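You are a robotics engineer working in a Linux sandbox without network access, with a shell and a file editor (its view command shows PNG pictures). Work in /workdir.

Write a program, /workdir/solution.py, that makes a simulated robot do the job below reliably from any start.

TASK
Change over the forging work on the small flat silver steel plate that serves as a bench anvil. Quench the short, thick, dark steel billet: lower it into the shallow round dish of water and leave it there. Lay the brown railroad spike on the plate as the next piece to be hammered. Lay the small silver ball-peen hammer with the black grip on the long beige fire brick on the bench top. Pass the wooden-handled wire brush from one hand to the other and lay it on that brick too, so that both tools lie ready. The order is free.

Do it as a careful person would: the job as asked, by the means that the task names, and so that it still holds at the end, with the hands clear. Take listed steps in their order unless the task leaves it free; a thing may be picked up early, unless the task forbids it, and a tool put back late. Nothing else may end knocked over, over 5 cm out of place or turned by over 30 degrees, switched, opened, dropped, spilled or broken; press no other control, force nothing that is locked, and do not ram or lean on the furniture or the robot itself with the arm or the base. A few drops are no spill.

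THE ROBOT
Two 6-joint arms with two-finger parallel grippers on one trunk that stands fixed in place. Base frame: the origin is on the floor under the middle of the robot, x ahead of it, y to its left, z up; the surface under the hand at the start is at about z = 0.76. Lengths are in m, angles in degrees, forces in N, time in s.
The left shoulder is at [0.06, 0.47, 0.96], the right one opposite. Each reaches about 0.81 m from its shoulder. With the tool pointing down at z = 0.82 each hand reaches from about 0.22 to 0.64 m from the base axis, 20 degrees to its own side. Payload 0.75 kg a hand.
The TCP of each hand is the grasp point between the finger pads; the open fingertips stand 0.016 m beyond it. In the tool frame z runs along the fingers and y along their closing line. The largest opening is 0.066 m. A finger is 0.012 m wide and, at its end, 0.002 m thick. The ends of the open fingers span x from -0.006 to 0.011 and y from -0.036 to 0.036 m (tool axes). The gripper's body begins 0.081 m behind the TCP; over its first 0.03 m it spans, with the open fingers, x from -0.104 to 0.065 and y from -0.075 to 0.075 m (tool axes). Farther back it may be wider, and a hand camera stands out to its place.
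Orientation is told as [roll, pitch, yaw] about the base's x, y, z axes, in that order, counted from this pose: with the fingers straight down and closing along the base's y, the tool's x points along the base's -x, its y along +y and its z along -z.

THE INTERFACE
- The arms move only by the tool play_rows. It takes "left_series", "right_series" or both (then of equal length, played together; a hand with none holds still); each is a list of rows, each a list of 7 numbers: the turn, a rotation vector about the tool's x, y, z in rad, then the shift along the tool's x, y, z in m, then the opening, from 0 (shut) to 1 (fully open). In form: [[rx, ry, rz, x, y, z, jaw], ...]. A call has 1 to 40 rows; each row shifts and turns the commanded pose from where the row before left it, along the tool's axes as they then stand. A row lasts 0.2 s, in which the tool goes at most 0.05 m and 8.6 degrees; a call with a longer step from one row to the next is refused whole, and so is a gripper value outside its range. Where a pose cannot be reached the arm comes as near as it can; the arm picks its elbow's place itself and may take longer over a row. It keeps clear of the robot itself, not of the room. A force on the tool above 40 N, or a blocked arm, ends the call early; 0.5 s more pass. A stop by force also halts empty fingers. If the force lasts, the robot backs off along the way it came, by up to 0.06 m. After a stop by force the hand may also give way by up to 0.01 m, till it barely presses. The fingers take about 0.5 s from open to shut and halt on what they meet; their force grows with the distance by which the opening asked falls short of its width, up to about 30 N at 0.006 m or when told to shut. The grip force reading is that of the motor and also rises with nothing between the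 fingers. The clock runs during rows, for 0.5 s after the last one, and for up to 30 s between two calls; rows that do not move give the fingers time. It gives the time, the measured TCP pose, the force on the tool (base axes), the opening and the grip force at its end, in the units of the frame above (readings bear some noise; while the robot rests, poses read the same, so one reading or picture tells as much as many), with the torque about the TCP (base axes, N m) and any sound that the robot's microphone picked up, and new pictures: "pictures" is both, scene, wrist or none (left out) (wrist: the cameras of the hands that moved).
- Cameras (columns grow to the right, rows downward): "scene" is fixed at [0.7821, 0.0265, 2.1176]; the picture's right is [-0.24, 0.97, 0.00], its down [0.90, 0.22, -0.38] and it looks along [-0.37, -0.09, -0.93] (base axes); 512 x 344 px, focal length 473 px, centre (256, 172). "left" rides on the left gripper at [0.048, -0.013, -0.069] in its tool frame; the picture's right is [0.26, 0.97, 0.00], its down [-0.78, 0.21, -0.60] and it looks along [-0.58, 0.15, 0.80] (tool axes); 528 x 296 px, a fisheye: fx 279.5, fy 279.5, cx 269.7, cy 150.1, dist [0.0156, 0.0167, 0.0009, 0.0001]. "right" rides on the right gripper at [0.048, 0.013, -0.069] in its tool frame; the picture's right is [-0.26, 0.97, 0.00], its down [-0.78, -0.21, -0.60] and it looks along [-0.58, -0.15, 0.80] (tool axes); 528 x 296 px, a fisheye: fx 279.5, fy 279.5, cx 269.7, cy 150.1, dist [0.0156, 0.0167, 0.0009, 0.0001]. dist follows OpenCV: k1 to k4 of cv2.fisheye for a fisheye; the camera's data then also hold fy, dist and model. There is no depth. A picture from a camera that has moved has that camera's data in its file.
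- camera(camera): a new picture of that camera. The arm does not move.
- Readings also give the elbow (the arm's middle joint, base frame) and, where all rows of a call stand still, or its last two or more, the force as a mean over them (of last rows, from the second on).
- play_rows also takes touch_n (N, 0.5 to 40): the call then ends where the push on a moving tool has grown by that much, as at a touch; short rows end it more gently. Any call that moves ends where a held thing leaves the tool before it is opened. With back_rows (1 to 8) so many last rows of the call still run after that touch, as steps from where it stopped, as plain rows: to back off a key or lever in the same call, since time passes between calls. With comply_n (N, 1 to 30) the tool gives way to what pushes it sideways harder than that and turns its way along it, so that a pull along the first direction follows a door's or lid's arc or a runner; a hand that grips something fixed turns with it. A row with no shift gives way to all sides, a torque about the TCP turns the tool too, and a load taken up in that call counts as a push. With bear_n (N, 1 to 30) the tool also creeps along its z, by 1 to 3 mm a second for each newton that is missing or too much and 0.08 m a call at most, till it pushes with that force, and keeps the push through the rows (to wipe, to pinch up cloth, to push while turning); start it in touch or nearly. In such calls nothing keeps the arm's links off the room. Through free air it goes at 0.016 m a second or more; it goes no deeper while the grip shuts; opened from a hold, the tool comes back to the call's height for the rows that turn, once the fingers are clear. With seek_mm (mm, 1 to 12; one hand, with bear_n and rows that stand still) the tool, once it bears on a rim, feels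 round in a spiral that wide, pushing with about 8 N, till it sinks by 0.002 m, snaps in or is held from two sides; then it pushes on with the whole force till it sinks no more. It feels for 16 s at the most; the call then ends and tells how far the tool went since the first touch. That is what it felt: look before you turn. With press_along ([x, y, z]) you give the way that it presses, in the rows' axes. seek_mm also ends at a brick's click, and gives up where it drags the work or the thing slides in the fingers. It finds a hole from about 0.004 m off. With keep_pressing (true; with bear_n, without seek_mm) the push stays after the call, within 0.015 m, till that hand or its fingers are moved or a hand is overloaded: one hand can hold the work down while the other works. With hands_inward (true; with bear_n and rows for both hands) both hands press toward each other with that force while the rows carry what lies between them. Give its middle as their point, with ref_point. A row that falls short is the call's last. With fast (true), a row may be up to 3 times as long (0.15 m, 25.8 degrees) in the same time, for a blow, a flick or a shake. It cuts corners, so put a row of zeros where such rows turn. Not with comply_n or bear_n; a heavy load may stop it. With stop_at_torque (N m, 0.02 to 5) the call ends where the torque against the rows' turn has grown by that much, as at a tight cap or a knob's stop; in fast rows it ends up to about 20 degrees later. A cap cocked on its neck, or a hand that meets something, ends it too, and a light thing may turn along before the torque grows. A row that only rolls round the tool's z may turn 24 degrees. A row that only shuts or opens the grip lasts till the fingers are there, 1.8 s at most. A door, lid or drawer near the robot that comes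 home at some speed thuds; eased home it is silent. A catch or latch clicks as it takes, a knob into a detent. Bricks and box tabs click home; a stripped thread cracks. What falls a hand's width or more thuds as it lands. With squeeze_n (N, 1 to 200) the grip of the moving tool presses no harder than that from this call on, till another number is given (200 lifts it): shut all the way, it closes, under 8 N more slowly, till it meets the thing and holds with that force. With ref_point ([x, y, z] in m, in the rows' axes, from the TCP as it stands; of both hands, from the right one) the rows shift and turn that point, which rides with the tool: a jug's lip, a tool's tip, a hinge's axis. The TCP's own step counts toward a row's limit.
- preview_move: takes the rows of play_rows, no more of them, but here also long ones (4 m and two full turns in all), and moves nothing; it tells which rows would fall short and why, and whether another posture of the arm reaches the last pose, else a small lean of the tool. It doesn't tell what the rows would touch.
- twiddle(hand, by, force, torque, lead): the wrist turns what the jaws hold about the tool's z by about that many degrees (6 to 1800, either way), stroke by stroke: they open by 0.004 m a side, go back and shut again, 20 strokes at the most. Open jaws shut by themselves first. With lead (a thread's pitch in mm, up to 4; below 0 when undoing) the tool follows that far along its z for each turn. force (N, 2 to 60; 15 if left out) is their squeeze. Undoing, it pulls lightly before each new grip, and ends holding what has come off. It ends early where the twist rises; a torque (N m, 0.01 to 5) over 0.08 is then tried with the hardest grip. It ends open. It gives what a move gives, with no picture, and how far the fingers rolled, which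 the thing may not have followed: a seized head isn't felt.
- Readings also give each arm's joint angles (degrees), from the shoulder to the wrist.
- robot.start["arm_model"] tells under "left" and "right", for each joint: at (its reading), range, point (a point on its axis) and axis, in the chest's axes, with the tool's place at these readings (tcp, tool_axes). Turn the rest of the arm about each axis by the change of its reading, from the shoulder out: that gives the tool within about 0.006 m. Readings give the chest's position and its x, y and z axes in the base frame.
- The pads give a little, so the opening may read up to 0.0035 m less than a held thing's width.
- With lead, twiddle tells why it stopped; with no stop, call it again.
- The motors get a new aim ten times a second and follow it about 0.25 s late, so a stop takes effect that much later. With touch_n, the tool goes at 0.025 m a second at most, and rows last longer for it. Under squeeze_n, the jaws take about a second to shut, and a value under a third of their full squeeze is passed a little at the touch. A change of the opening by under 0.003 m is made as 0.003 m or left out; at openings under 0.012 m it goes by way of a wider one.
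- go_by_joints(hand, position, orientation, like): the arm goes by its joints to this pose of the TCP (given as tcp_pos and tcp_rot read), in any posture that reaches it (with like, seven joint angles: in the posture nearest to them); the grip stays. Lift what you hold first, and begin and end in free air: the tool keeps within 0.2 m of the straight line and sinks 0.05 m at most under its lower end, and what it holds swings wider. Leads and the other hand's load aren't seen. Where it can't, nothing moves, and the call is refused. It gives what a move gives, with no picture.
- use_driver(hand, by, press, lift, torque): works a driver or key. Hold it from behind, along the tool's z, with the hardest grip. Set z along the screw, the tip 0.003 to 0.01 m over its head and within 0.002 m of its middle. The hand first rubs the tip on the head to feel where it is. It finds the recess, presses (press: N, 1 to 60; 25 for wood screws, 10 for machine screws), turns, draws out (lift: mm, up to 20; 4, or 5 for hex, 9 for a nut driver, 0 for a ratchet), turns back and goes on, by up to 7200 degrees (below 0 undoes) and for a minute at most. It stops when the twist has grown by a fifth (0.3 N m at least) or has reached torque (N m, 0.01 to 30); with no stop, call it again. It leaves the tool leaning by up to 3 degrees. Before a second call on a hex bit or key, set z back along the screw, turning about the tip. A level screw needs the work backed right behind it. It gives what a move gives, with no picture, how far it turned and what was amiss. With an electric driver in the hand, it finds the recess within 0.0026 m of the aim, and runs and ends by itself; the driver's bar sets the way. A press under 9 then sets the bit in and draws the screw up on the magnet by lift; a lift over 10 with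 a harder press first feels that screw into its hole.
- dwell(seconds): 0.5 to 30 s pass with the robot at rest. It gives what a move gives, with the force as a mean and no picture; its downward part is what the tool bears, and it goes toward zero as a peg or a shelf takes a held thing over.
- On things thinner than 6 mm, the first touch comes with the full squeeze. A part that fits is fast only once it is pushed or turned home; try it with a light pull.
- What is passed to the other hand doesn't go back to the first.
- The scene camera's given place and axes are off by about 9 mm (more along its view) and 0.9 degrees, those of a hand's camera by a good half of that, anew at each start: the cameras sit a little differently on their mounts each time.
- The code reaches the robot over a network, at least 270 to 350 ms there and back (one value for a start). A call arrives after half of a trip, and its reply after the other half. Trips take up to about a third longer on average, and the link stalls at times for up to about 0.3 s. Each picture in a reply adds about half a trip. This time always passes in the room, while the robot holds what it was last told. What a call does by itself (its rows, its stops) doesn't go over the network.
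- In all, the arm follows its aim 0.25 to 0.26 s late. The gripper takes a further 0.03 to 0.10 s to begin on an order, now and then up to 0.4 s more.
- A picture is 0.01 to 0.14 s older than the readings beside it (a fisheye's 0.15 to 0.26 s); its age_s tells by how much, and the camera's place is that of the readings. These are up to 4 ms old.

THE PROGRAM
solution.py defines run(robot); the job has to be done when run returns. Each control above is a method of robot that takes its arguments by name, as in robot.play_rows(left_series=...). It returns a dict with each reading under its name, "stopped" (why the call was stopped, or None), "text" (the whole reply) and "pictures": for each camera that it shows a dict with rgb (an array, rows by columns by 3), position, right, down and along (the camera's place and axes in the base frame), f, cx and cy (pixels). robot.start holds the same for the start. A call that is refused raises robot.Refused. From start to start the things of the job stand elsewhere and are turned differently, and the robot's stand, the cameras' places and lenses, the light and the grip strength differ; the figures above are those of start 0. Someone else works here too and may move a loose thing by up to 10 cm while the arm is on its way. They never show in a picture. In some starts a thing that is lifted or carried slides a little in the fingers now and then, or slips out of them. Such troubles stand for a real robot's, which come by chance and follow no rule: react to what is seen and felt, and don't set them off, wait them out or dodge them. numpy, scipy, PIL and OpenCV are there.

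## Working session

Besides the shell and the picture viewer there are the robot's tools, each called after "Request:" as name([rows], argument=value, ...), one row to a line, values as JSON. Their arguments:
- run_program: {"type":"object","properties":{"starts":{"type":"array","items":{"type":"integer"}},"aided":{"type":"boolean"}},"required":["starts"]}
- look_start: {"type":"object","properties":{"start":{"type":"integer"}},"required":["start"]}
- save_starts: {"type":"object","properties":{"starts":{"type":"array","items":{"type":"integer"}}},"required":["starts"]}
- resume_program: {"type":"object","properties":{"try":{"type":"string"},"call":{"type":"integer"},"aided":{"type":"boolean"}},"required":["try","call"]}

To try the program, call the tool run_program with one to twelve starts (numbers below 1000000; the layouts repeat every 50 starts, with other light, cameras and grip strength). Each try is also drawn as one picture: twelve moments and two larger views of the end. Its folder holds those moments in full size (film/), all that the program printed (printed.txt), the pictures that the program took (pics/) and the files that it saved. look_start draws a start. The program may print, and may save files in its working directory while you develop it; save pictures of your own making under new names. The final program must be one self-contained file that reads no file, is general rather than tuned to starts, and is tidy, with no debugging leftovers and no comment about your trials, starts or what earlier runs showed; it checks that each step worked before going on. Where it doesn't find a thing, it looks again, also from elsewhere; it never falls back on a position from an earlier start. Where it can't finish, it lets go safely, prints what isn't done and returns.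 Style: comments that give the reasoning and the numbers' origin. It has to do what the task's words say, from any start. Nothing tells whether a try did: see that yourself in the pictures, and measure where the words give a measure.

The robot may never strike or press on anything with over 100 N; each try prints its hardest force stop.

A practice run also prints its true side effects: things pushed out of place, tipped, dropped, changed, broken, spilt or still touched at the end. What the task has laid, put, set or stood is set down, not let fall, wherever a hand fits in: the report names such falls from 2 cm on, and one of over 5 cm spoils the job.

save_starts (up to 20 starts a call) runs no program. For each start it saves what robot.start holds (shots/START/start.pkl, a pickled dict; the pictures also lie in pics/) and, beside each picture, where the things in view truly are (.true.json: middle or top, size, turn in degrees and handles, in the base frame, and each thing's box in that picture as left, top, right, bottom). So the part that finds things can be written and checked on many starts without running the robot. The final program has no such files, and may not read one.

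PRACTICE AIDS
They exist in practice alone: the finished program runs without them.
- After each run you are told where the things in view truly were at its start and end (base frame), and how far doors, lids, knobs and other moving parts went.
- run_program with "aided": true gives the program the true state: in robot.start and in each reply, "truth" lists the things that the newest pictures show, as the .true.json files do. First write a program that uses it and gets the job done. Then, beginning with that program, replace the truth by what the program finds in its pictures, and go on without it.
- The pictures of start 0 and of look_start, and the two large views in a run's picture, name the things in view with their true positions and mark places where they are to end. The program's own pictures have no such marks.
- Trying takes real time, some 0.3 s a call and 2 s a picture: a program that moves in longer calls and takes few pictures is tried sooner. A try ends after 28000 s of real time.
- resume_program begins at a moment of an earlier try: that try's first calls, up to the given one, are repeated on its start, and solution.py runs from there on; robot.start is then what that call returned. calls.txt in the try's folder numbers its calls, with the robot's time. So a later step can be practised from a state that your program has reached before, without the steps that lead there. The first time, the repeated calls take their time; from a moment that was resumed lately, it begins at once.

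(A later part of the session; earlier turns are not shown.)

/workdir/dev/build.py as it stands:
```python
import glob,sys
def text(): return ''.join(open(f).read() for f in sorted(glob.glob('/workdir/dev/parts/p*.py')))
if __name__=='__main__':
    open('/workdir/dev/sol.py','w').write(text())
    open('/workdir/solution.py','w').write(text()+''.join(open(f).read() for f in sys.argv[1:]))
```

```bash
            self.last_seen[name] = self.map[name]

    def depth_in(self, holder, points):
        """How far the outermost of the points is inside the holder's outline."""
        if holder not in self.map.shapes:
            return -np.inf
        return -self.map.shapes[holder].outside(self.map[holder], np.atleast_2d(points)).max()

    def beneath(self, shape, pose):
        """What a thing at this pose would be resting on."""
        return next((holder for holder in FLOORS if self.depth_in(holder, shape.centre(pose)) > 0), "bench")

    def share_shown(self, views, shape, pose):
        points = to_base(pose, shape.points)
        return np.any([view.shows(points) for view in views], axis=0).mean()

    def convincing(self, name, views, found, shape, pose):
        return found > CONVINCING[name] * max(self.share_shown(views, shape, pose), 0.35)

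    def search(self, name, views, area):
        """The best of all ways that a thing may lie in an area, on the bench or on another thing."""
        options = []
        for holder, shape in product(FLOORS if name in GOALS else ["bench"], SHAPES[name]):
            low, high = area
            if holder != "bench":
                if holder not in self.map.shapes:
                    continue
                reach = self.map.shapes[holder].radius + shape.balance
                low, high = np.maximum(low, self.map[holder][:2] - reach), np.minimum(high, self.map[holder][:2] + reach)
            if (high > low).all():
                found, pose = sweep(views, shape, BENCH_Z + FLOORS[holder], low, high)
                if self.convincing(name, views, found, shape, pose):
                    rests = name not in GOALS or self.beneath(shape, pose) == holder
                    options.append((found * (1 if rests else 0.7) * (1 if shape is SHAPES[name][0] else 0.95), shape, pose))
        return max(options, key=lambda option: option[0])[1:] if options else None

    def still_there(self, name, views):
        """Whether the best match near a thing's known place is that place."""
        shape, known = self.map.shapes[name], self.map[name]
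        found, pose = sweep(views, shape, known[2], known[:2] - SHIFT, known[:2] + SHIFT)
        shift = pose_at(*(pose - known)[:2], yaw=wrap(pose[3] - known[3], shape.period) if shape.period else 0)
        if np.linalg.norm(shift[:2]) > 12 * MM or abs(shift[3]) > 8 * DEG:
            return False
        self.map.loosen(name, 0.7 * shift)
        return self.convincing(name, views, found, shape, pose)

    def locate(self, name, views, anywhere=False):
        """Check a thing's place in pictures, or find its new one; tells whether that worked."""
        if name in self.map.shapes and self.still_there(name, views):
            return True
        self.forget(name)
        areas = [self.last_seen[name][:2] + [[-SHIFT], [SHIFT]]] if name in self.last_seen and not anywhere else [WORK_AREA]
        for area in areas:
            match = self.search(name, views, area)
            if match:
                self.map.put(name, *match, LEVEL, views[0])
                return True
        return False

    def refine(self, views):
        """Sharpen the map and the calibration with all the known things that the pictures show."""
        for view in views:
            names = [name for name, shape in self.map.shapes.items()
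                     if self.share_shown([view], shape, self.map[name]) > 0.2]
            if names:
                fit = self.map.fit(view, names)
                self.map.keep(fit, [name for name in names if fit.support[name] > 0.33])
E
cat > parts/p7_plan.py <<'E'


# ------------------------------------------------------------------ planning
#
# Each choice (grip, place, viewpoint) is the cheapest of a list. A cost of 1 is about one mild drawback.

JAW_ROOM = 9 * MM    # between each open pad and the thing; the hand gets within 3 mm of its aim
CARRY_ROOM = 22 * MM  # under whatever moves over the bench; a moving arm strays by 10 mm
PASS_LEAN = 35 * DEG  # facing each other at this lean, two hands fit on the brush's head with 25 mm between
PASS_GRIPS = ((5 * MM, 0), (100 * MM, np.pi))  # x and facing: either end of the head's flat sides


def over(value, limit, unit):
    return (max(value - limit, 0) / unit) ** 2


def grip_pose(shape, x, facing, lean):
    """The hand's pose as seen from a thing. The fingertips' corners are 16 mm past the TCP, 11 mm beside it."""
    return pose_at(x, 0, shape.tips + 16 * MM * np.cos(lean) + 11 * MM * abs(np.sin(lean)), facing, lean)


class Planner:
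    def __init__(self, cell):
        self.cell, self.map = cell, cell.map

    def obstacles(self, balls, skip=()):
        """For each known thing: how far the balls' centres are beside it and above it."""
        for name, shape in self.map.shapes.items():
            pose = self.map[name]
            if name not in skip and np.linalg.norm(balls[:, :2] - pose[:2], axis=1).min() < shape.radius + 0.07:
                yield name, shape.outside(pose, balls[:, :3]), to_local(pose, balls[:, :3])[:, 2] - shape.top

    def gap(self, balls, skip):
        """Least distance from the balls to the things, and to the robot's stand behind the bench."""
        gaps = [np.hypot(np.maximum(balls[:, 0] - 0.15, 0), np.maximum(balls[:, 2] - 0.84, 0))]
        for name, beside, above in self.obstacles(balls, skip):
            if name == "dish":  # hollow: its wall slopes in by 15 mm on the way down
                beside = np.maximum(beside, -beside - 5 * MM + 0.4 * np.minimum(above, 0))
            gaps.append(np.hypot(np.maximum(beside, 0), np.maximum(above, 0)) + np.minimum(np.maximum(beside, above), 0))
        return (np.array(gaps) - balls[:, 3]).min()

    def crowding(self, balls, skip):
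        gap = self.gap(balls, skip)
        return np.inf if gap < -2 * MM else over(-gap, -10 * MM, 5 * MM)

    def strain(self, arm, pose):
        """Cost of the arm's posture. With the elbow under 45 degrees, its friction reads as 40 N and stops the arm."""
        q = arm.solve(pose)
        if q is None or min(*(q - arm.chain.low), *(arm.chain.high - q)) < 10 * DEG or q[2] < 33 * DEG:
            return np.inf
        return over(-q[2], -56 * DEG, 9 * DEG) + over(q[2], 145 * DEG, 12 * DEG) + over(abs(q[5]), 110 * DEG, 35 * DEG)

    def hand_cost(self, arm, pose, opening, skip=()):
        cost = self.strain(arm, pose)
        if cost < np.inf:
            balls, others = hand_balls(pose, opening), self.map.arm_balls(self.cell.reply, self.cell.other(arm).hand)
            apart = np.linalg.norm(balls[:, None, :3] - others[:, :3], axis=-1) - balls[:, 3:] - others[:, 3]
            # Tall cans stand on the bench beyond the left shoulder.
            sideways = np.where(balls[:, 0] > 0.2, balls[:, 1] + balls[:, 3], 0).max()
            cost += self.crowding(balls, skip) + over(-apart.min(), -15 * MM, 8 * MM) + over(sideways, 0.49, 0.04)
        return cost

    def work_cost(self, arm, shape, pose, grip, skip, room=JAW_ROOM):
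        """Cost of holding a thing at a pose, and of getting there from above."""
        hand = compose(pose, grip)
        cost = self.strain(arm, hand + pose_at(z=0.06))
        return cost if cost == np.inf else cost + self.hand_cost(arm, hand, shape.width + 2 * room, skip)

    def safe_height(self, arm, target, skip=()):
        """TCP height at which the hand and its load clear everything on their way to a pose."""
        height = 0
        for pose in [arm.goal, *arm.chain.path(arm.goal, target, 0.02)]:
            balls = hand_balls(pose, arm.width())
            if arm.load:
                balls = np.vstack([balls, arm.load.shape.footprint(arm.load_pose(pose))])
            lowest = (balls[:, 2] - balls[:, 3]).min() - BENCH_Z
            for _, beside, above in self.obstacles(balls, skip):
                lowest = np.min(above - balls[:, 3], where=beside - balls[:, 3] < 20 * MM, initial=lowest)
            height = max(height, pose[2] - lowest + CARRY_ROOM)
        return height

    def viewpoint(self, arm, point, yaw, distance):
        """A hand pose, facing about `yaw`, whose camera sees a point through the gap between the fingers."""
        sight = self.map.mounts[arm.hand][0] * TOOL + distance * np.array([np.sin(28 * DEG), 0, -np.cos(28 * DEG)])
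        options = []
        for swing, lean in product((0, 20, -20, 45, -45, 80, -80), (0, -12, 12, 24, 36)):
            pose = pose_at(yaw=yaw + swing * DEG, pitch=lean * DEG)
            pose[:3] = point - to_base(pose, sight)
            options.append((self.hand_cost(arm, pose, FULL_OPEN) + (swing / 25) ** 2 + (lean / 25) ** 2, pose))
        cost, pose = min(options, key=lambda option: option[0])
        return pose if cost < 15 else None

    @staticmethod
    def grips(shape):
        """(cost, grip) across a thing at its centre of mass, since the pads hold only about 0.13 N m of twist."""
        return [((shift / 6) ** 2 + ((lean - 8) / 30) ** 2, grip_pose(shape, shape.balance + shift * MM, facing, lean * DEG))
                for shift, facing, lean in product((0, -7, 7), (0, np.pi), (-10, 0, 10, 20, 28, 35))]

    def goal_places(self, name, shape):
        """(cost, pose) for a thing on its goal. A slight tilt brings a far place within reach."""
        holder = GOALS[name]
        if holder == "dish":
            local = [((pitch / 8) ** 2, pose_at(yaw=yaw * DEG, pitch=pitch * DEG))
                     for yaw, pitch in product(range(0, 360, 15), (0, -10, 10))]
        else:
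            # Lengthwise, with the middle between the thing's centre and its centre of mass over the
            # holder's. The hammer keeps to one side with its face outward, which leaves the brush a lane.
            lanes = {"spike": [(0, 0), (3, 10), (3, -10)],
                     "hammer": [(0, 23 * np.sign(shape.points[:, 1].mean())), (9, 0)],
                     "brush": [(0.5, 31), (0.5, -31), (0, 22), (0, -22), (0, 0), (3, 37), (3, -37)]}[name]
            local = []
            for (cost, lane), ends, skew, roll in product(lanes, (0, 180), (0, -7, 7, -14, 14), (0, -6, 6, -12, 12)):
                pose = compose(pose_at(yaw=ends * DEG, y=lane * MM * np.cos(ends * DEG)), pose_at(yaw=skew * DEG, roll=roll * DEG))
                pose = compose(pose, pose_at(x=-0.55 * shape.balance))
                local.append((cost + (skew / 7) ** 2 + (roll / 6) ** 2, pose))
        places = []
        for cost, pose in local:
            pose = compose(self.map[holder] * [1, 1, 0, 1, 0, 0], pose)
            pose[2] += BENCH_Z + FLOORS[holder] - shape.footprint(pose)[:, 2].min()
            places.append((cost + self.crowding(shape.footprint(pose), (name, holder)), pose))
        return places

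    def free_places(self, name, shape, near):
        """(cost, pose) on the bare bench, well back from its edge; the nearer a point the better."""
        places = []
        for x, y, yaw in product(np.arange(0.32, 0.58, 0.05), np.arange(-0.4, 0.41, 0.05), range(0, 360, 30)):
            pose = pose_at(x, y, BENCH_Z, yaw * DEG)
            feet = shape.footprint(pose)
            if feet[:, 0].min() > 0.28 and self.cell.beneath(shape, pose) == "bench" and self.gap(feet, [name]) > 25 * MM:
                places.append((np.linalg.norm(pose[:2] - near[:2]) / 0.05, pose))
        return places

    def best_place(self, arm, load, start, places, bound=np.inf):
        """(cost, pose) of the best of the places for a load that is now at `start`; long turns cost."""
        best = (bound, None)
        first = compose(start, load.grip)
        for cost, pose in sorted(places, key=lambda place: place[0]):
            if cost >= best[0]:
                break
            hand = compose(pose, load.grip)
            swing = wrap(hand[3] - arm.chain.bearing(hand)) - wrap(first[3] - arm.chain.bearing(first))
            cost += (swing / (130 * DEG)) ** 2
            if cost < best[0]:
                holder = self.cell.beneath(load.shape, pose)
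                cost += self.work_cost(arm, load.shape, pose, load.grip, (load.name, holder if holder != "dish" else None))
            if cost < best[0]:
                best = (cost, pose)
        return best

    def pick_cost(self, arm, name, grip):
        """Cost of taking a thing where it lies, and the room to leave beside it."""
        shape, pose = self.map.shapes[name], self.map[name]
        holder = self.cell.beneath(shape, pose)
        skip = (name, holder if holder != "dish" else None)
        return min((self.work_cost(arm, shape, pose, grip, skip, room) + extra, room)
                   for room, extra in ((JAW_ROOM, 0), (5 * MM, 1.5)))

    def best_pick(self, name, arms, places):
        """(cost, arm, grip, room) for taking a thing to one of the places with one hand."""
        shape, best = self.map.shapes[name], (np.inf, None, None, None)
        picks = []
        for arm, (cost, grip) in product(arms, self.grips(shape)):
            extra, room = self.pick_cost(arm, name, grip)
            picks.append((cost + extra, arm, grip, room))
        for cost, arm, grip, room in sorted(picks, key=lambda pick: pick[0]):
            if cost < best[0]:
                extra, place = self.best_place(arm, Load(name, shape, grip), self.map[name], places, min(best[0], 40) - cost)
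                if place is not None:
                    best = (cost + extra, arm, grip, room)
        return best

    def passing_places(self, shape, grip):
        """(cost, pose) of the brush between the arms, the giver facing right, low over the bare bench."""
        places = []
        for x, y, skew in product((0.3, 0.33, 0.36, 0.39), (-0.09, -0.03, 0.03), (0, -15, 15)):
            pose = compose(pose_at(x, y, BENCH_Z, (skew - 90) * DEG - grip[3]), pose_at(x=-0.05))
            lift = max([0] + [-np.min(above, where=beside < 20 * MM, initial=0)
                              for _, beside, above in self.obstacles(shape.footprint(pose), ["brush"])])
            pose[2] += lift + 30 * MM
            places.append((lift / 0.02 + (skew / 15) ** 2 + over(-x, -0.36, 0.04) + ((y + 0.03) / 0.08) ** 2, pose))
        return places

    def best_pass(self, giver, taker):
        """(cost, arm, grip, room) for taking the brush so that the other hand can take it on to the brick."""
        shape, options = self.map.shapes["brush"], []
        places = self.goal_places("brush", shape)
        grips = [grip_pose(shape, x, facing, PASS_LEAN) for x, facing in PASS_GRIPS]
        for grip, onward in (grips, grips[::-1]):
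            cost, room = self.pick_cost(giver, "brush", grip)
            there, place = self.best_place(giver, Load("brush", shape, grip), self.map["brush"], self.passing_places(shape, grip))
            if place is not None:
                cost += self.best_place(taker, Load("brush", shape, onward), place, places)[0]
            options.append((cost + there, giver, grip, room))
        return min(options, key=lambda option: option[0])
E
cat > parts/p8_job.py <<'E'


# ----------------------------------------------------------------------- job

AWKWARD = 14  # from this cost on, a thing is first moved to where it is easier to take


class Job:
    def __init__(self, robot):
        self.cell = Cell(robot)
        self.map, self.plan = self.cell.map, Planner(self.cell)
        self.left, self.right = self.cell.arms
        self.calibrated = set()
        self.laid = set()    # things that were set down on their goals and not moved since
        self.passed = False  # whether the brush has gone from the left hand to the right

    # ---- moving

    def travel(self, arm, target, skip=(), descend=True):
        """Up if need be, across clear of everything, and down to a pose."""
        step = STEADY if arm.load else BRISK
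        height = self.plan.safe_height(arm, target, skip)
        if height > arm.pose()[2] + 3 * MM:
            arm.move(arm.goal + pose_at(z=max(height - arm.goal[2], 0)), GENTLE if arm.load else STEADY)
            arm.settle(8 * MM)
        arm.move(target + pose_at(z=max(height - target[2], 0)), step)
        if descend and height > target[2]:
            arm.move(target, GENTLE)

    def park(self, arm):
        if np.linalg.norm((arm.goal - arm.rest_pose)[:3]) > 0.02:
            if not arm.load:
                arm.opening = FULL_OPEN
            self.travel(arm, arm.rest_pose)

    # ---- looking

    def look_from(self, arm, point, yaw, distance):
        """The hand camera's picture of a point, as a list; empty if the arm can't get a view of it."""
        pose = self.plan.viewpoint(arm, point, yaw, distance)
        if pose is None:
            return []
        self.park(self.cell.other(arm))
        self.travel(arm, pose)
        return self.cell.views(arm.hand)

    def calibrate(self, arm):
        """Three views of the things from different sides give the arm's joint offsets."""
        if arm not in self.calibrated:
            spots = np.array([self.map[name][:3] for name in self.map.shapes])
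            own = spots[np.argsort(np.linalg.norm(spots - arm.chain.shoulder, axis=1))[:4]]
            point = (own.mean(0) + spots.mean(0)) / 2
            for swing in (-45, 0, 45):
                views = self.look_from(arm, point, arm.chain.bearing(point) + swing * DEG, 0.34)
                if views and swing == 0:
                    self.map.fit_mount(self.cell.reply, arm.hand)
                    views = self.cell.views(arm.hand)
                self.cell.refine(views)
            self.calibrated.add(arm)

    def survey(self):
        """Find everything with the arms out of the way."""
        for arm in self.cell.arms:
            self.park(arm)
        views = self.cell.views("scene")
        for name in SHAPES:
            self.cell.locate(name, views, anywhere=True)
        self.cell.refine(views)

    # ---- handling

    def choose(self, name):
        """(arm, grip, room, places): how to take a thing, and where to if not straight to its goal."""
        shape = self.map.shapes[name]
        arms = [self.right] if name == "brush" and self.passed else self.cell.arms
        if name == "brush" and not self.passed:
            cost, *pick = self.plan.best_pass(self.left, self.right)
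            helper, worker = self.right, self.left
        else:
            cost, *pick = self.plan.best_pick(name, arms, self.plan.goal_places(name, shape))
            helper, worker = sorted(self.cell.arms, key=lambda arm: -np.linalg.norm(self.map[GOALS[name]][:3] - arm.chain.shoulder))
        if cost > AWKWARD:
            places = self.plan.free_places(name, shape, worker.chain.shoulder * [1, 0.6, 1] + [0.3, 0, 0])
            detour, *relay = self.plan.best_pick(name, arms, places)
            if detour < np.inf:
                return *relay, places
        if cost == np.inf:
            raise Trouble(f"no way was found to take the {name}")
        return *pick, None

    def pick(self, name):
        """Take a thing; gives the arm that holds it and the places that it was taken for."""
        for _ in range(3):
            arm, grip, room, places = self.choose(name)
            self.calibrate(arm)
            shape, expected = self.map.shapes[name], self.map[name]
            # A close look, for the last millimetres and in case the thing has been moved.
            middle = to_base(expected, np.array([grip[0] / 2, 0, shape.top]))
            views = self.look_from(arm, middle, expected[3] + grip[3], 0.14 + 0.85 * shape.radius)
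            if not self.cell.locate(name, views or self.cell.views("scene")):
                raise Trouble(f"the {name} isn't where it was")
            self.cell.refine(views)
            if self.map.shapes[name] is shape and np.linalg.norm((self.map[name] - expected)[:4] * [1, 1, 1, 0.1]) < 15 * MM:
                break
        else:
            raise Trouble(f"the {name} doesn't lie still")
        self.laid.discard(name)
        self.grasp(arm, name, grip, room)
        return arm, places

    def grasp(self, arm, name, grip, room):
        shape, pose = self.map.shapes[name], self.map[name]
        hand = compose(pose, grip)
        arm.opening = shape.width + 2 * room
        # Line up with the fingertips just above the thing; going on down, the lag stays the same.
        self.travel(arm, hand + pose_at(z=shape.top - shape.tips + 5 * MM))
        arm.settle(2 * MM)
        arm.move(hand, GENTLE / 2)
        if arm.settle(2 * MM) > 6 * MM:
            raise Trouble(f"the fingers don't get round the {name}")
        arm.set_jaws(0)
        if abs(arm.width() - shape.width) > 6 * MM:
            raise Trouble(f"the fingers haven't closed on the {name}")
        # The pads have centred and squared the thing; the rest of the grip is as the hand got to it.
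        reached = relative(pose, arm.pose())
        arm.load = Load(name, shape, pose_at(reached[0], 0, reached[2], grip[3], reached[4], reached[5]))
        self.cell.forget(name)

    def release(self, arm):
        """Open just enough, and draw the fingers straight up."""
        load, pose, arm.load = arm.load, arm.load_pose(), None
        arm.set_jaws(arm.width() + 2 * JAW_ROOM)
        arm.move(arm.goal + pose_at(z=0.06), GENTLE)
        return load, pose

    def lay(self, arm, places=None):
        """Set the load down on its goal, or on one of the given places."""
        load, holder = arm.load, None if places else GOALS[arm.load.name]
        for _ in range(4):
            options = places or self.plan.goal_places(load.name, load.shape)
            place = self.plan.best_place(arm, load, arm.load_pose(), options)[1]
            if place is None:
                raise Trouble(f"there is no place for the {load.name} within reach")
            hand = compose(place, load.grip)
            self.travel(arm, hand + pose_at(z=0.02), descend=False)
            if not holder:
                break
            # The goal may have been moved while the hand was on its way.
            seen_from, views = relative(self.map[holder], place), self.cell.views(arm.hand, "scene")
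            if self.cell.still_there(holder, views):
                self.cell.refine(views)
                place = compose(self.map[holder], seen_from)
                hand = compose(place, load.grip)
                break
            raise Trouble(f"the {holder} isn't where it was")
        arm.move(hand + pose_at(z=0.02), GENTLE)
        arm.settle(2.5 * MM)
        arm.feel_down(0.032)
        if arm.pose()[2] - hand[2] > 14 * MM:
            raise Trouble(f"something is in the way under the {load.name}")
        pose = self.release(arm)[1]
        floor = BENCH_Z + FLOORS[holder or "bench"]
        self.map.put(load.name, load.shape, pose_at(*pose[:2], floor, pose[3]), LEVEL)
        if holder:
            self.laid.add(load.name)

    def hand_over(self, giver, taker):
        """Pass the brush in the air: the giver lets go only once the taker's fingers are felt to hold it."""
        load = giver.load
        place = self.plan.best_place(giver, load, giver.load_pose(), self.plan.passing_places(load.shape, load.grip))[1]
        self.travel(giver, compose(place, load.grip))
        giver.settle(3 * MM)
        x, facing = max(PASS_GRIPS, key=lambda other: abs(other[0] - load.grip[0]))
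        grip = grip_pose(load.shape, x, facing, PASS_LEAN)
        self.travel(taker, compose(compose(giver.load_pose(), grip), pose_at(-0.03, 0, 0.11, pitch=-10 * DEG)))
        views = self.cell.views(taker.hand, giver.hand, "scene", show_load=True)
        hand = compose(giver.load_pose(), grip)
        taker.opening = load.shape.width + 3 * JAW_ROOM
        taker.move(hand + pose_at(z=0.03), GENTLE)
        taker.settle(2.5 * MM)
        taker.move(compose(giver.load_pose(), grip), GENTLE / 2)
        taker.settle(2 * MM)
        taker.set_jaws(0)
        if abs(taker.width() - load.shape.width) > 4 * MM:
            raise Trouble("the second hand hasn't closed on the brush")
        reached = relative(giver.load_pose(), taker.pose())
        taker.load = Load(load.name, load.shape, pose_at(reached[0], 0, reached[2], facing, *reached[4:]))
        giver.load = None
        giver.set_jaws(load.shape.width + 3 * JAW_ROOM)
        self.passed = True
        giver.move(compose(giver.goal, pose_at(z=0.09)), GENTLE)
        self.park(giver)

    def transfer(self, name):
        if name == "brush":
            self.calibrate(self.right)
        arm, places = self.pick(name)
        if name == "brush" and not self.passed and not places:
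            self.hand_over(arm, self.right)
            arm = self.right
        self.lay(arm, places)

    def let_go(self):
        """After trouble: empty hands open and rise, and a load is set down on the bare bench."""
        for arm in sorted(self.cell.arms, key=lambda arm: bool(arm.load)):
            if arm.load:
                self.lay(arm, self.plan.free_places(arm.load.name, arm.load.shape, arm.pose()))
            elif arm.goal[2] < 0.95:
                arm.set_jaws(max(arm.opening, arm.width() + 2 * JAW_ROOM))
                arm.move(arm.goal + pose_at(z=0.06), GENTLE)
            self.park(arm)

    # ---- the whole

    def in_place(self, name):
        """Whether a thing was set down on its goal and is seen to lie well within it."""
        if name not in self.laid or name not in self.map.shapes:
            return False
        shape, pose = self.map.shapes[name], self.map[name]
        points = shape.footprint(pose)[:, :3] if name == "billet" else [pose[:3], shape.centre(pose)]
        return self.cell.depth_in(GOALS[name], points) > 6 * MM

    def run(self):
        for hand in HANDS:
            self.map.fit_mount(self.cell.reply, hand)
        tries = dict.fromkeys(GOALS, 0)
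        while True:
            self.survey()
            open_steps = [name for name in GOALS if not self.in_place(name)]
            ready = [name for name in open_steps if tries[name] < 4 and {name, GOALS[name]} <= set(self.map.shapes)]
            if not ready:
                break
            tries[ready[0]] += 1
            try:
                self.transfer(ready[0])
            except Trouble as trouble:
                print(f"Trying again: {trouble}.")
                self.let_go()
        for name in open_steps:
            print(f"Not done: the {name} isn't on the {GOALS[name]}.")


def run(robot):
    Job(robot).run()
E
cat > dbg.py <<'E'


import pickle as _pk, time as _time, traceback as _tb
np.set_printoptions(suppress=True, linewidth=220, precision=1)
_N={'brick':'large fire brick','dish':'flux dish','plate':'steel plate','billet':'steel billet','brush':'wire brush','spike':'railroad spike','hammer':'ball-peen hammer'}
_S={}
def _p(P): return None if P is None else '['+' '.join(f'{v:.0f}' for v in np.r_[P[:3]*1000,np.degrees(P[3:])])+']'
def _f(a):
    if isinstance(a,Arm): return a.hand
    if isinstance(a,np.ndarray) and a.shape==(6,): return _p(a)
    if isinstance(a,(float,np.floating)): return f'{a:.3g}'
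    if isinstance(a,Load): return f'Load({a.name},{_p(a.grip)})'
    if isinstance(a,View): return a.name
    if isinstance(a,Shape): return 'shape%d'%[k for v in SHAPES.values() for k,s in enumerate(v) if s is a][0]
    if isinstance(a,(list,tuple)): return '('+','.join(map(_f,a))+')' if len(a)<8 else f'<{len(a)}>'
    return str(a)[:40].replace('\n','')
def _say(*a): _S['trace'].append(f"{len(_S['log'])-1:3d} t{_S['log'][-1][1].get('t',0):.0f} "+' '.join(map(str,a)))
def _trace(cls,name,before=False):
    fn=getattr(cls,name)
    def w(self,*a,**k):
        if before: _say('>',name,*map(_f,a))
        r=fn(self,*a,**k)
        if not before: _say(' ',name,*map(_f,a),'->',_f(r))
        return r
    setattr(cls,name,w)
for _n in ('survey','transfer','grasp','lay','hand_over','let_go'): _trace(Job,_n,True)
for _c,_n in ((Planner,'best_pick'),(Planner,'best_pass'),(Cell,'search'),(Arm,'feel_down'),(Job,'release')): _trace(_c,_n)
_st=Cell.still_there; _sw=sweep
def sweep(*a): _S['sw']=r=_sw(*a); return r
def _still(self,name,views):
    k=self.map[name]; r=_st(self,name,views); f,p=_S['sw']; sh=self.share_shown(views,self.map.shapes[name],p)
    _S['still'].append((name,[v.name for v in views],f,sh,r))
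    if not r or f/max(sh,.01)<CONVINCING[name]+.06: _say('  still',name,_f(views),r,f'found {f:.2f} share {sh:.2f}',_p(k),_p(p))
    return r
Cell.still_there=_still
class _Proxy:
    def __init__(s,robot): s.r=robot; s.start=robot.start; s.Refused=robot.Refused
    def __getattr__(s,n):
        fn=getattr(s.r,n)
        def w(**k):
            r=fn(**k); j=_S.get('job'); q={**r}
            if j and r.get('pictures'): q['state']=(j.map.x.copy(),{n:_f(v) for n,v in j.map.shapes.items()},{a.hand:a.load and (a.load.name,a.load.grip) for a in j.cell.arms})
            if j: q['goal']={a.hand:a.goal.copy() for a in j.cell.arms}
            _S['log'].append((n,q))
            if r.get('stopped') and 'as was asked' not in r['stopped']: _say('STOP',r['stopped'])
            for key in r:
                if 'sound' in key or 'heard' in key: _say('SOUND',r[key])
            if j and r.get('truth'):
                for a in j.cell.arms:
                    for t in r['truth']:
                        if a.load and t['name']==_N[a.load.name]:
                            P=a.load_pose(); _say('    held',a.hand,a.load.name,_p(P),'true',t['centre'],t['yaw'],t['tilt'],t['foot_top_z'],'w',a.width())
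            return r
        return w
_print=print
def print(*a): _say('PRINT',*a); _print(*a)
def run(robot):
    _S.update(log=[('start',robot.start)],trace=[],still=[]); t0=_time.time()
    try:
        _S['job']=j=Job(_Proxy(robot)); j.run()
    except Exception: _say(_tb.format_exc()); raise
    finally:
        _say('cpu',round(_time.process_time()),'wall',round(_time.time()-t0))
        _pk.dump(_S['log'],open('log.pkl','wb')); _pk.dump(_S['still'],open('still.pkl','wb')); open('trace.txt','w').write('\n'.join(_S['trace'])+'\n')
E
cat > t_plan.py <<'E'
from common import *
class R: pass
def job(s):
    r=R(); r.start=start(s); j=Job(r); T=truth(s)
    for n in SHAPES: j.map.put(n,SHAPES[n][0],tpose(T,n),LEVEL)
    rep=dict(r.start)
    for a in j.cell.arms:
        q=np.zeros(7); q[a.chain.joints]=np.degrees(a.solve(a.rest_pose)); rep[a.hand+'_joint angles']=q
    j.cell.reply=rep
    return j
def f(P): return '['+' '.join(f'{v:.0f}' for v in np.r_[P[:3]*1000,np.degrees(P[3:])])+']'
if __name__=='__main__':
  for s in map(int,sys.argv[1:]) if sys.argv[1:] else range(40):
    j=job(s); line=f'{s:2d}'; t0=time.time()
    for n in GOALS:
        sh=SHAPES[n][0]; places=j.plan.goal_places(n,sh)
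        c,a,g,room=j.plan.best_pass(j.left,j.right) if n=='brush' else j.plan.best_pick(n,j.cell.arms,places)
        if c==np.inf: line+=f' | {n} INF'; continue
        line+=f' | {c:4.1f} {a.hand[0]} u{g[0]*1000:.0f} l{np.degrees(g[4]):.0f} r{room*1000:.0f}'
        if n=='brush': a=j.right; x,fc=max(PASS_GRIPS,key=lambda o:abs(o[0]-g[0])); g=grip_pose(sh,x,fc,PASS_LEAN)
        p=j.plan.best_place(a,Load(n,sh,g),j.map[n],places)[1]; rel=relative(j.map[GOALS[n]],p)
        line+=f' e{np.degrees(a.solve(compose(p,g))[2]):.0f} '+(f'v{rel[1]*1000:.0f} s{np.degrees(wrap(rel[3],np.pi)):.0f}' if GOALS[n]=='brick' else '')+f' t{np.degrees(np.abs(rel[4:]).max()):.0f}'
        j.map.put(n,sh,pose_at(*p[:2],BENCH_Z+FLOORS[GOALS[n]],p[3]),LEVEL)
    print(line,round(time.time()-t0),flush=True)
E
OMP_NUM_THREADS=1 python3 t_plan.py
```

```text
 0 |  2.6 l u0 l35 r9 e94  t10 |  0.0 r u10 l10 r9 e79  t0 |  0.1 r u54 l10 r9 e96 v-23 s0 t0 |  2.6 l u100 l35 r9 e109 v31 s0 t0 2
 1 |  0.0 l u0 l10 r9 e90  t0 |  0.0 l u10 l10 r9 e62  t0 |  0.0 r u54 l10 r9 e73 v23 s0 t0 |  2.4 l u5 l35 r9 e62 v-31 s0 t6 1
 2 |  0.4 l u0 l20 r9 e112  t0 |  0.0 r u10 l10 r9 e66  t0 |  0.5 r u54 l10 r9 e70 v23 s0 t0 |  1.3 l u5 l35 r9 e118 v-31 s0 t0 1
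 3 |  0.0 l u0 l10 r9 e102  t0 |  0.5 l u10 l0 r9 e67  t0 |  0.1 r u54 l10 r9 e86 v-23 s0 t0 |  3.0 l u5 l35 r9 e60 v31 s0 t6 1
 4 |  0.2 l u0 l20 r9 e59  t0 |  0.7 l u10 l10 r9 e75  t0 |  0.5 r u54 l20 r9 e65 v23 s0 t0 |  1.7 l u100 l35 r9 e98 v-31 s0 t0 1
 5 |  0.0 l u0 l10 r9 e86  t0 |  0.7 r u10 l20 r9 e57  t0 |  0.7 r u54 l20 r9 e55 v-23 s0 t0 |  9.9 l u5 l35 r9 e57 v33 s-7 t12 1
 6 |  0.0 l u0 l10 r9 e80  t0 |  0.3 l u10 l0 r9 e67  t0 |  0.3 r u54 l0 r9 e70 v23 s0 t0 |  5.5 l u5 l35 r9 e52 v-29 s-7 t0 1
 7 |  0.0 l u0 l10 r9 e63  t0 |  0.1 l u10 l10 r9 e59  t0 |  0.0 r u54 l10 r9 e96 v-23 s0 t0 |  1.3 l u5 l35 r9 e111 v31 s0 t0 1
 8 |  0.0 l u0 l10 r9 e109  t0 |  0.5 r u10 l20 r9 e60  t0 |  0.0 r u54 l10 r9 e71 v-23 s0 t0 |  1.1 l u5 l35 r9 e70 v31 s0 t0 1
 9 |  0.0 l u0 l10 r9 e106  t0 |  5.9 l u10 l10 r5 e74  t0 |  0.2 r u54 l10 r9 e77 v-23 s0 t0 |  1.0 l u5 l35 r9 e128 v31 s0 t0 1
10 |  0.1 l u0 l10 r9 e57  t0 |  0.0 l u10 l10 r9 e59  t0 |  0.2 r u54 l10 r9 e88 v23 s0 t0 |  3.8 l u5 l35 r9 e65 v-29 s-7 t0 1
11 |  0.0 l u0 l10 r9 e88  t0 |  0.0 l u10 l10 r9 e74  t0 |  0.6 r u54 l10 r9 e72 v23 s0 t0 |  1.5 l u5 l35 r9 e110 v-31 s0 t0 1
12 |  0.0 l u0 l10 r9 e72  t0 |  0.0 l u10 l10 r9 e74  t0 |  0.0 r u54 l10 r9 e67 v-23 s0 t0 | brush INF 1
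13 |  0.4 l u0 l20 r9 e79  t0 |  0.0 r u10 l10 r9 e66  t0 |  0.0 r u54 l10 r9 e94 v-23 s0 t0 |  0.9 l u5 l35 r9 e113 v31 s0 t0 1
14 |  0.2 l u0 l20 r9 e58  t0 |  0.0 l u10 l10 r9 e59  t0 |  0.0 r u54 l10 r9 e62 v-23 s0 t0 |  2.7 l u5 l35 r9 e63 v31 s-0 t0 2
15 |  2.6 l u0 l35 r9 e78  t10 |  0.7 r u10 l10 r9 e77  t0 |  0.0 r u54 l10 r9 e67 v-23 s0 t0 |  1.1 l u5 l35 r9 e83 v31 s0 t0 2
16 |  2.6 l u0 l35 r9 e99  t10 |  0.2 r u10 l10 r9 e77  t0 |  0.0 r u54 l10 r9 e84 v-23 s0 t0 |  1.4 l u5 l35 r9 e58 v31 s0 t0 2
17 |  0.4 l u0 l20 r9 e79  t0 |  0.2 r u10 l10 r9 e63  t0 |  0.3 r u54 l10 r9 e86 v23 s0 t0 |  2.7 l u100 l35 r9 e120 v-31 s0 t0 1
18 |  0.0 l u0 l10 r9 e87  t0 |  0.0 l u10 l10 r9 e62  t0 |  0.1 r u54 l10 r9 e95 v-23 s0 t0 |  4.1 l u5 l35 r9 e76 v31 s0 t0 2
19 |  0.6 l u0 l20 r9 e55  t0 |  0.5 r u10 l10 r9 e63  t0 |  0.0 r u54 l10 r9 e62 v23 s0 t0 |  0.9 l u5 l35 r9 e76 v-31 s0 t0 1
20 |  0.0 l u0 l10 r9 e111  t0 |  0.0 l u10 l10 r9 e59  t0 |  0.1 r u54 l10 r9 e87 v-23 s0 t0 |  4.2 l u5 l35 r9 e59 v29 s-7 t0 1
21 |  0.0 l u0 l10 r9 e120  t0 |  0.0 l u10 l10 r9 e59  t0 |  0.1 r u54 l10 r9 e73 v-23 s0 t0 |  3.0 l u5 l35 r9 e55 v31 s0 t6 1
22 |  0.4 l u0 l20 r9 e75  t0 |  0.0 r u10 l10 r9 e65  t0 |  0.3 r u54 l0 r9 e87 v-23 s0 t0 |  2.6 l u100 l35 r9 e82 v31 s0 t0 1
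23 | billet INF | spike INF |  0.2 r u54 l10 r9 e61 v23 s0 t0 |  1.1 l u5 l35 r9 e109 v-31 s0 t0 2
24 |  0.0 l u0 l10 r9 e119  t0 |  0.3 l u10 l10 r9 e74  t0 |  0.1 r u54 l10 r9 e82 v-23 s0 t0 |  3.7 l u100 l35 r9 e112 v31 s0 t0 1
25 |  0.4 l u0 l20 r9 e110  t0 |  0.0 r u10 l10 r9 e63  t0 |  0.3 r u54 l0 r9 e70 v-23 s0 t0 |  4.5 l u5 l35 r9 e58 v29 s-7 t0 2
26 |  0.4 l u0 l20 r9 e88  t0 |  0.4 r u10 l10 r9 e63  t0 |  0.1 r u54 l10 r9 e112 v-23 s0 t0 |  1.5 l u5 l35 r9 e100 v31 s0 t0 1
27 |  0.3 l u0 l20 r9 e104  t0 |  1.0 r u10 l28 r9 e52  t0 |  0.9 r u54 l0 r9 e65 v-23 s0 t0 |  1.6 l u100 l35 r9 e74 v31 s0 t0 1
28 |  0.0 l u0 l10 r9 e100  t0 |  0.0 l u10 l10 r9 e59  t0 |  0.1 r u54 l10 r9 e93 v23 s0 t0 |  3.0 l u5 l35 r9 e52 v-31 s0 t0 1
29 |  0.4 l u0 l20 r9 e98  t0 |  0.5 r u10 l10 r9 e65  t0 |  0.5 r u54 l10 r9 e64 v23 s0 t0 |  4.3 l u100 l35 r9 e105 v-31 s0 t0 1
30 |  1.6 r u0 l28 r9 e58  t0 |  0.0 r u10 l10 r9 e79  t0 |  0.1 r u54 l10 r9 e95 v23 s0 t0 |  3.2 l u100 l35 r9 e85 v-31 s0 t0 2
31 |  0.4 l u0 l20 r9 e101  t0 |  0.0 r u10 l10 r9 e65  t0 |  0.1 r u54 l10 r9 e93 v-23 s0 t0 |  1.7 l u100 l35 r9 e120 v31 s0 t0 1
32 |  0.0 l u0 l10 r9 e108  t0 |  0.0 l u10 l10 r9 e77  t0 |  0.1 r u54 l10 r9 e89 v23 s0 t0 |  2.3 l u5 l35 r9 e70 v-31 s0 t0 1
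33 |  0.0 l u0 l10 r9 e80  t0 |  0.0 l u10 l10 r9 e62  t0 |  0.0 r u54 l10 r9 e87 v23 s0 t0 |  3.1 l u100 l35 r9 e87 v-31 s0 t0 1
34 |  0.4 l u0 l20 r9 e94  t0 |  0.0 r u10 l10 r9 e65  t0 |  0.3 r u54 l0 r9 e76 v23 s0 t0 |  2.7 l u100 l35 r9 e68 v-31 s0 t0 1
35 |  0.0 l u0 l10 r9 e104  t0 |  0.0 l u10 l10 r9 e77  t0 |  0.3 r u54 l10 r9 e79 v-23 s0 t0 |  6.3 l u100 l35 r9 e71 v31 s0 t0 1
36 |  0.0 l u0 l10 r9 e117  t0 |  0.2 l u10 l0 r9 e64  t0 |  0.0 r u54 l10 r9 e93 v-23 s0 t0 |  0.9 l u5 l35 r9 e125 v31 s0 t0 1
37 | billet INF | spike INF |  0.4 r u54 l0 r9 e63 v-23 s0 t0 |  1.5 l u100 l35 r9 e76 v31 s0 t0 2
38 |  0.0 l u0 l10 r9 e125  t0 |  0.0 l u10 l10 r9 e74  t0 |  0.0 r u54 l10 r9 e104 v23 s0 t0 |  4.6 l u100 l35 r9 e106 v-31 s0 t0 1
39 |  0.4 l u0 l20 r9 e96  t0 |  0.0 r u10 l10 r9 e66  t0 |  0.5 r u54 l10 r9 e62 v-23 s0 t0 |  2.5 l u100 l35 r9 e104 v31 s0 t0 1
```

```bash
cd /workdir/dev; python3 build.py dbg.py
```

```text
(no output)
```

Request:
run_program(starts=[3,0], aided=true)

```text
start 3: the program ran to its end; ended at 393 s after 184 calls; force stops 0; side effects: none; picture: runs/011_start3/film.png
truly, at the start (base frame, m): steel billet middle [0.42, 0.07, 0.779], turned -90.0 degrees; flux dish middle [0.485, 0.315, 0.781], turned -179.0 degrees; railroad spike middle [0.321, 0.059, 0.768], turned 91.0 degrees; steel plate middle [0.42, 0.07, 0.764], turned -90.0 degrees; ball-peen hammer middle [0.31, -0.244, 0.77], turned -90.0 degrees; large fire brick middle [0.52, -0.283, 0.792], turned -66.0 degrees; wire brush middle [0.27, 0.2, 0.78], turned -90.0 degrees; right bench drawer middle [0.378, -0.27, 0.644], slid to 0.0 (shut 0.0, open 0.33)
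truly, at the end (base frame, m): steel billet middle [0.42, 0.07, 0.779], turned -90.0 degrees; flux dish middle [0.485, 0.315, 0.781], turned -179.0 degrees; railroad spike middle [0.362, 0.298, 0.768], turned 89.0 degrees; steel plate middle [0.42, 0.07, 0.764], turned -90.0 degrees; ball-peen hammer middle [0.498, -0.324, 0.833], turned -66.0 degrees; large fire brick middle [0.52, -0.283, 0.792], turned -66.0 degrees; wire brush middle [0.538, -0.253, 0.844], turned -65.0 degrees
truly, parts that move: right bench drawer slides from 0 (shut) to 330 (open) mm: 0 at the start, 0 to 0 on the way, 0 at the end; wrench nut turns from -1080 (shut) to 2700 (open) degrees: -0 at the start, -0 to -0 on the way, -0 at the end; wrench jaw slides from -12 (shut) to 30 (open) mm: -0 at the start, -0 to -0 on the way, -0 at the end; box jaw tongs rein turns from -7 (shut) to 28 (open) degrees: -0.1 at the start, -0.1 to -0.1 on the way, -0.1 at the end; left bench drawer slides from 0 (shut) to 330 (open) mm: 0 at the start, 0 to 0 on the way, 0 at the end; grinding wheel turns from 0 (shut) to 360 (open) degrees: 0 at the start, 0 to 0 on the way, 0 at the end
Trying again: the billet isn't where it was.
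Trying again: the billet isn't where it was.
Trying again: the billet isn't where it was.
Trying again: the billet isn't where it was.
Trying again: something is in the way under the spike.
Not done: the billet isn't on the dish.
Not done: the spike isn't on the plate.

start 0: the program crashed; ended at 496 s after 243 calls; force stops 0; side effects: brush is still touched; picture: runs/011_start0/film.png
truly, at the start (base frame, m): steel billet middle [0.42, -0.08, 0.779], turned -90.0 degrees; flux dish middle [0.414, 0.101, 0.781], turned 93.0 degrees; railroad spike middle [0.337, -0.101, 0.768], turned -90.0 degrees; steel plate middle [0.42, -0.08, 0.764], turned -90.0 degrees; ball-peen hammer middle [0.31, -0.394, 0.77], turned -90.0 degrees; large fire brick middle [0.5, -0.327, 0.792], turned -124.0 degrees; wire brush middle [0.293, 0.181, 0.78], turned 96.0 degrees; left bench drawer middle [0.378, 0.36, 0.644], slid to 0.0 (shut 0.0, open 0.33); pipe wrench middle [0.728, 0.065, 0.773], turned -90.0 degrees
truly, at the end (base frame, m): steel billet middle [0.412, 0.098, 0.775], turned -119.0 degrees; flux dish middle [0.411, 0.098, 0.781], turned 93.0 degrees; railroad spike middle [0.329, -0.101, 0.768], turned -90.0 degrees; steel plate middle [0.42, -0.08, 0.764], turned -90.0 degrees; ball-peen hammer middle [0.361, -0.295, 0.77], turned -122.0 degrees; large fire brick middle [0.5, -0.327, 0.792], turned -124.0 degrees; wire brush middle [0.577, -0.055, 0.796], turned 60.0 degrees; pipe wrench middle [0.728, 0.065, 0.773], turned -90.0 degrees; wrench jaw middle [0.738, -0.118, 0.777], slid to -0.0 (shut -0.012, open 0.03); wrench nut middle [0.753, -0.065, 0.777], turned to -0.0 degrees (shut -1080.0, open 2700.0); box jaw tongs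 middle [0.821, -0.067, 0.77], turned -90.0 degrees; box jaw tongs rein middle [0.831, -0.09, 0.768], turned to -0.1 degrees (shut -7.0, open 28.0); bottom fuller middle [0.906, -0.175, 0.782], turned -100.0 degrees; hand file middle [0.715, -0.428, 0.769], turned -91.0 degrees; center punch middle [0.778, -0.393, 0.766], turned 3.0 degrees; water quench can middle [0.872, 0.255, 0.87], turned -70.0 degrees
truly, parts that move: left bench drawer slides from 0 (shut) to 330 (open) mm: 0 at the start, 0 to 0 on the way, 0 at the end; right bench drawer slides from 0 (shut) to 330 (open) mm: 0 at the start, 0 to 0 on the way, 0 at the end; wrench jaw slides from -12 (shut) to 30 (open) mm: -0 at the start, -0 to -0 on the way, -0 at the end; wrench nut turns from -1080 (shut) to 2700 (open) degrees: -0 at the start, -0 to -0 on the way, -0 at the end; box jaw tongs rein turns from -7 (shut) to 28 (open) degrees: -0.1 at the start, -0.1 to -0.1 on the way, -0.1 at the end
Trying again: the plate isn't where it was.
Trying again: the plate isn't where it was.
Trying again: the plate isn't where it was.
Trying again: the plate isn't where it was.
Trying again: the brick isn't where it was.
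Trying again: the brick isn't where it was.
Trying again: the brick isn't where it was.
Trying again: the brick isn't where it was.
Trying again: the brick isn't where it was.
Traceback (most recent call last):
  File "solution.py", line 1306, in run
    self.transfer(ready[0])
    ~~~~~~~~~~~~~^^^^^^^^^^
  File "solution.py", line 1337, in w
    r=fn(self,*a,**k)
  File "solution.py", line 1272, in transfer
    self.lay(arm, places)
    ~~~~~~~~^^^^^^^^^^^^^
  File "solution.py", line 1337, in w
    r=fn(self,*a,**k)
  File "solution.py", line 1226, in lay
    raise Trouble(f"the {holder} isn't where it was")
<run_path>.Trouble: the brick isn't where it was

During handling of the above exception, another exception occurred:

Traceback (most recent call last):
  File "solution.py", line 1375, in run
    _S['job']=j=Job(_Proxy(robot)); j.run()
                                    ~~~~~^^
  File "solution.py", line 1309, in run
    self.let_go()
    ~~~~~~~~~~~^^
  File "solution.py", line 1337, in w
    r=fn(self,*a,**k)
  File "solution.py", line 1278, in let_go
    self.lay(arm, self.plan.free_places(arm.load.name, arm.load.shape, arm.pose()))
    ~~~~~~~~^^^^^^^^^^^^^^^^^^^^^^^^^^^^^^^^^^^^^^^^^^^^^^^^^^^^^^^^^^^^^^^^^^^^^^^
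  File "solution.py", line 1337, in w
    r=fn(self,*a,**k)
  File "solution.py", line 1231, in lay
    raise Trouble(f"something is in the way under the {load.name}")
<run_path>.Trouble: something is in the way under the brush
```

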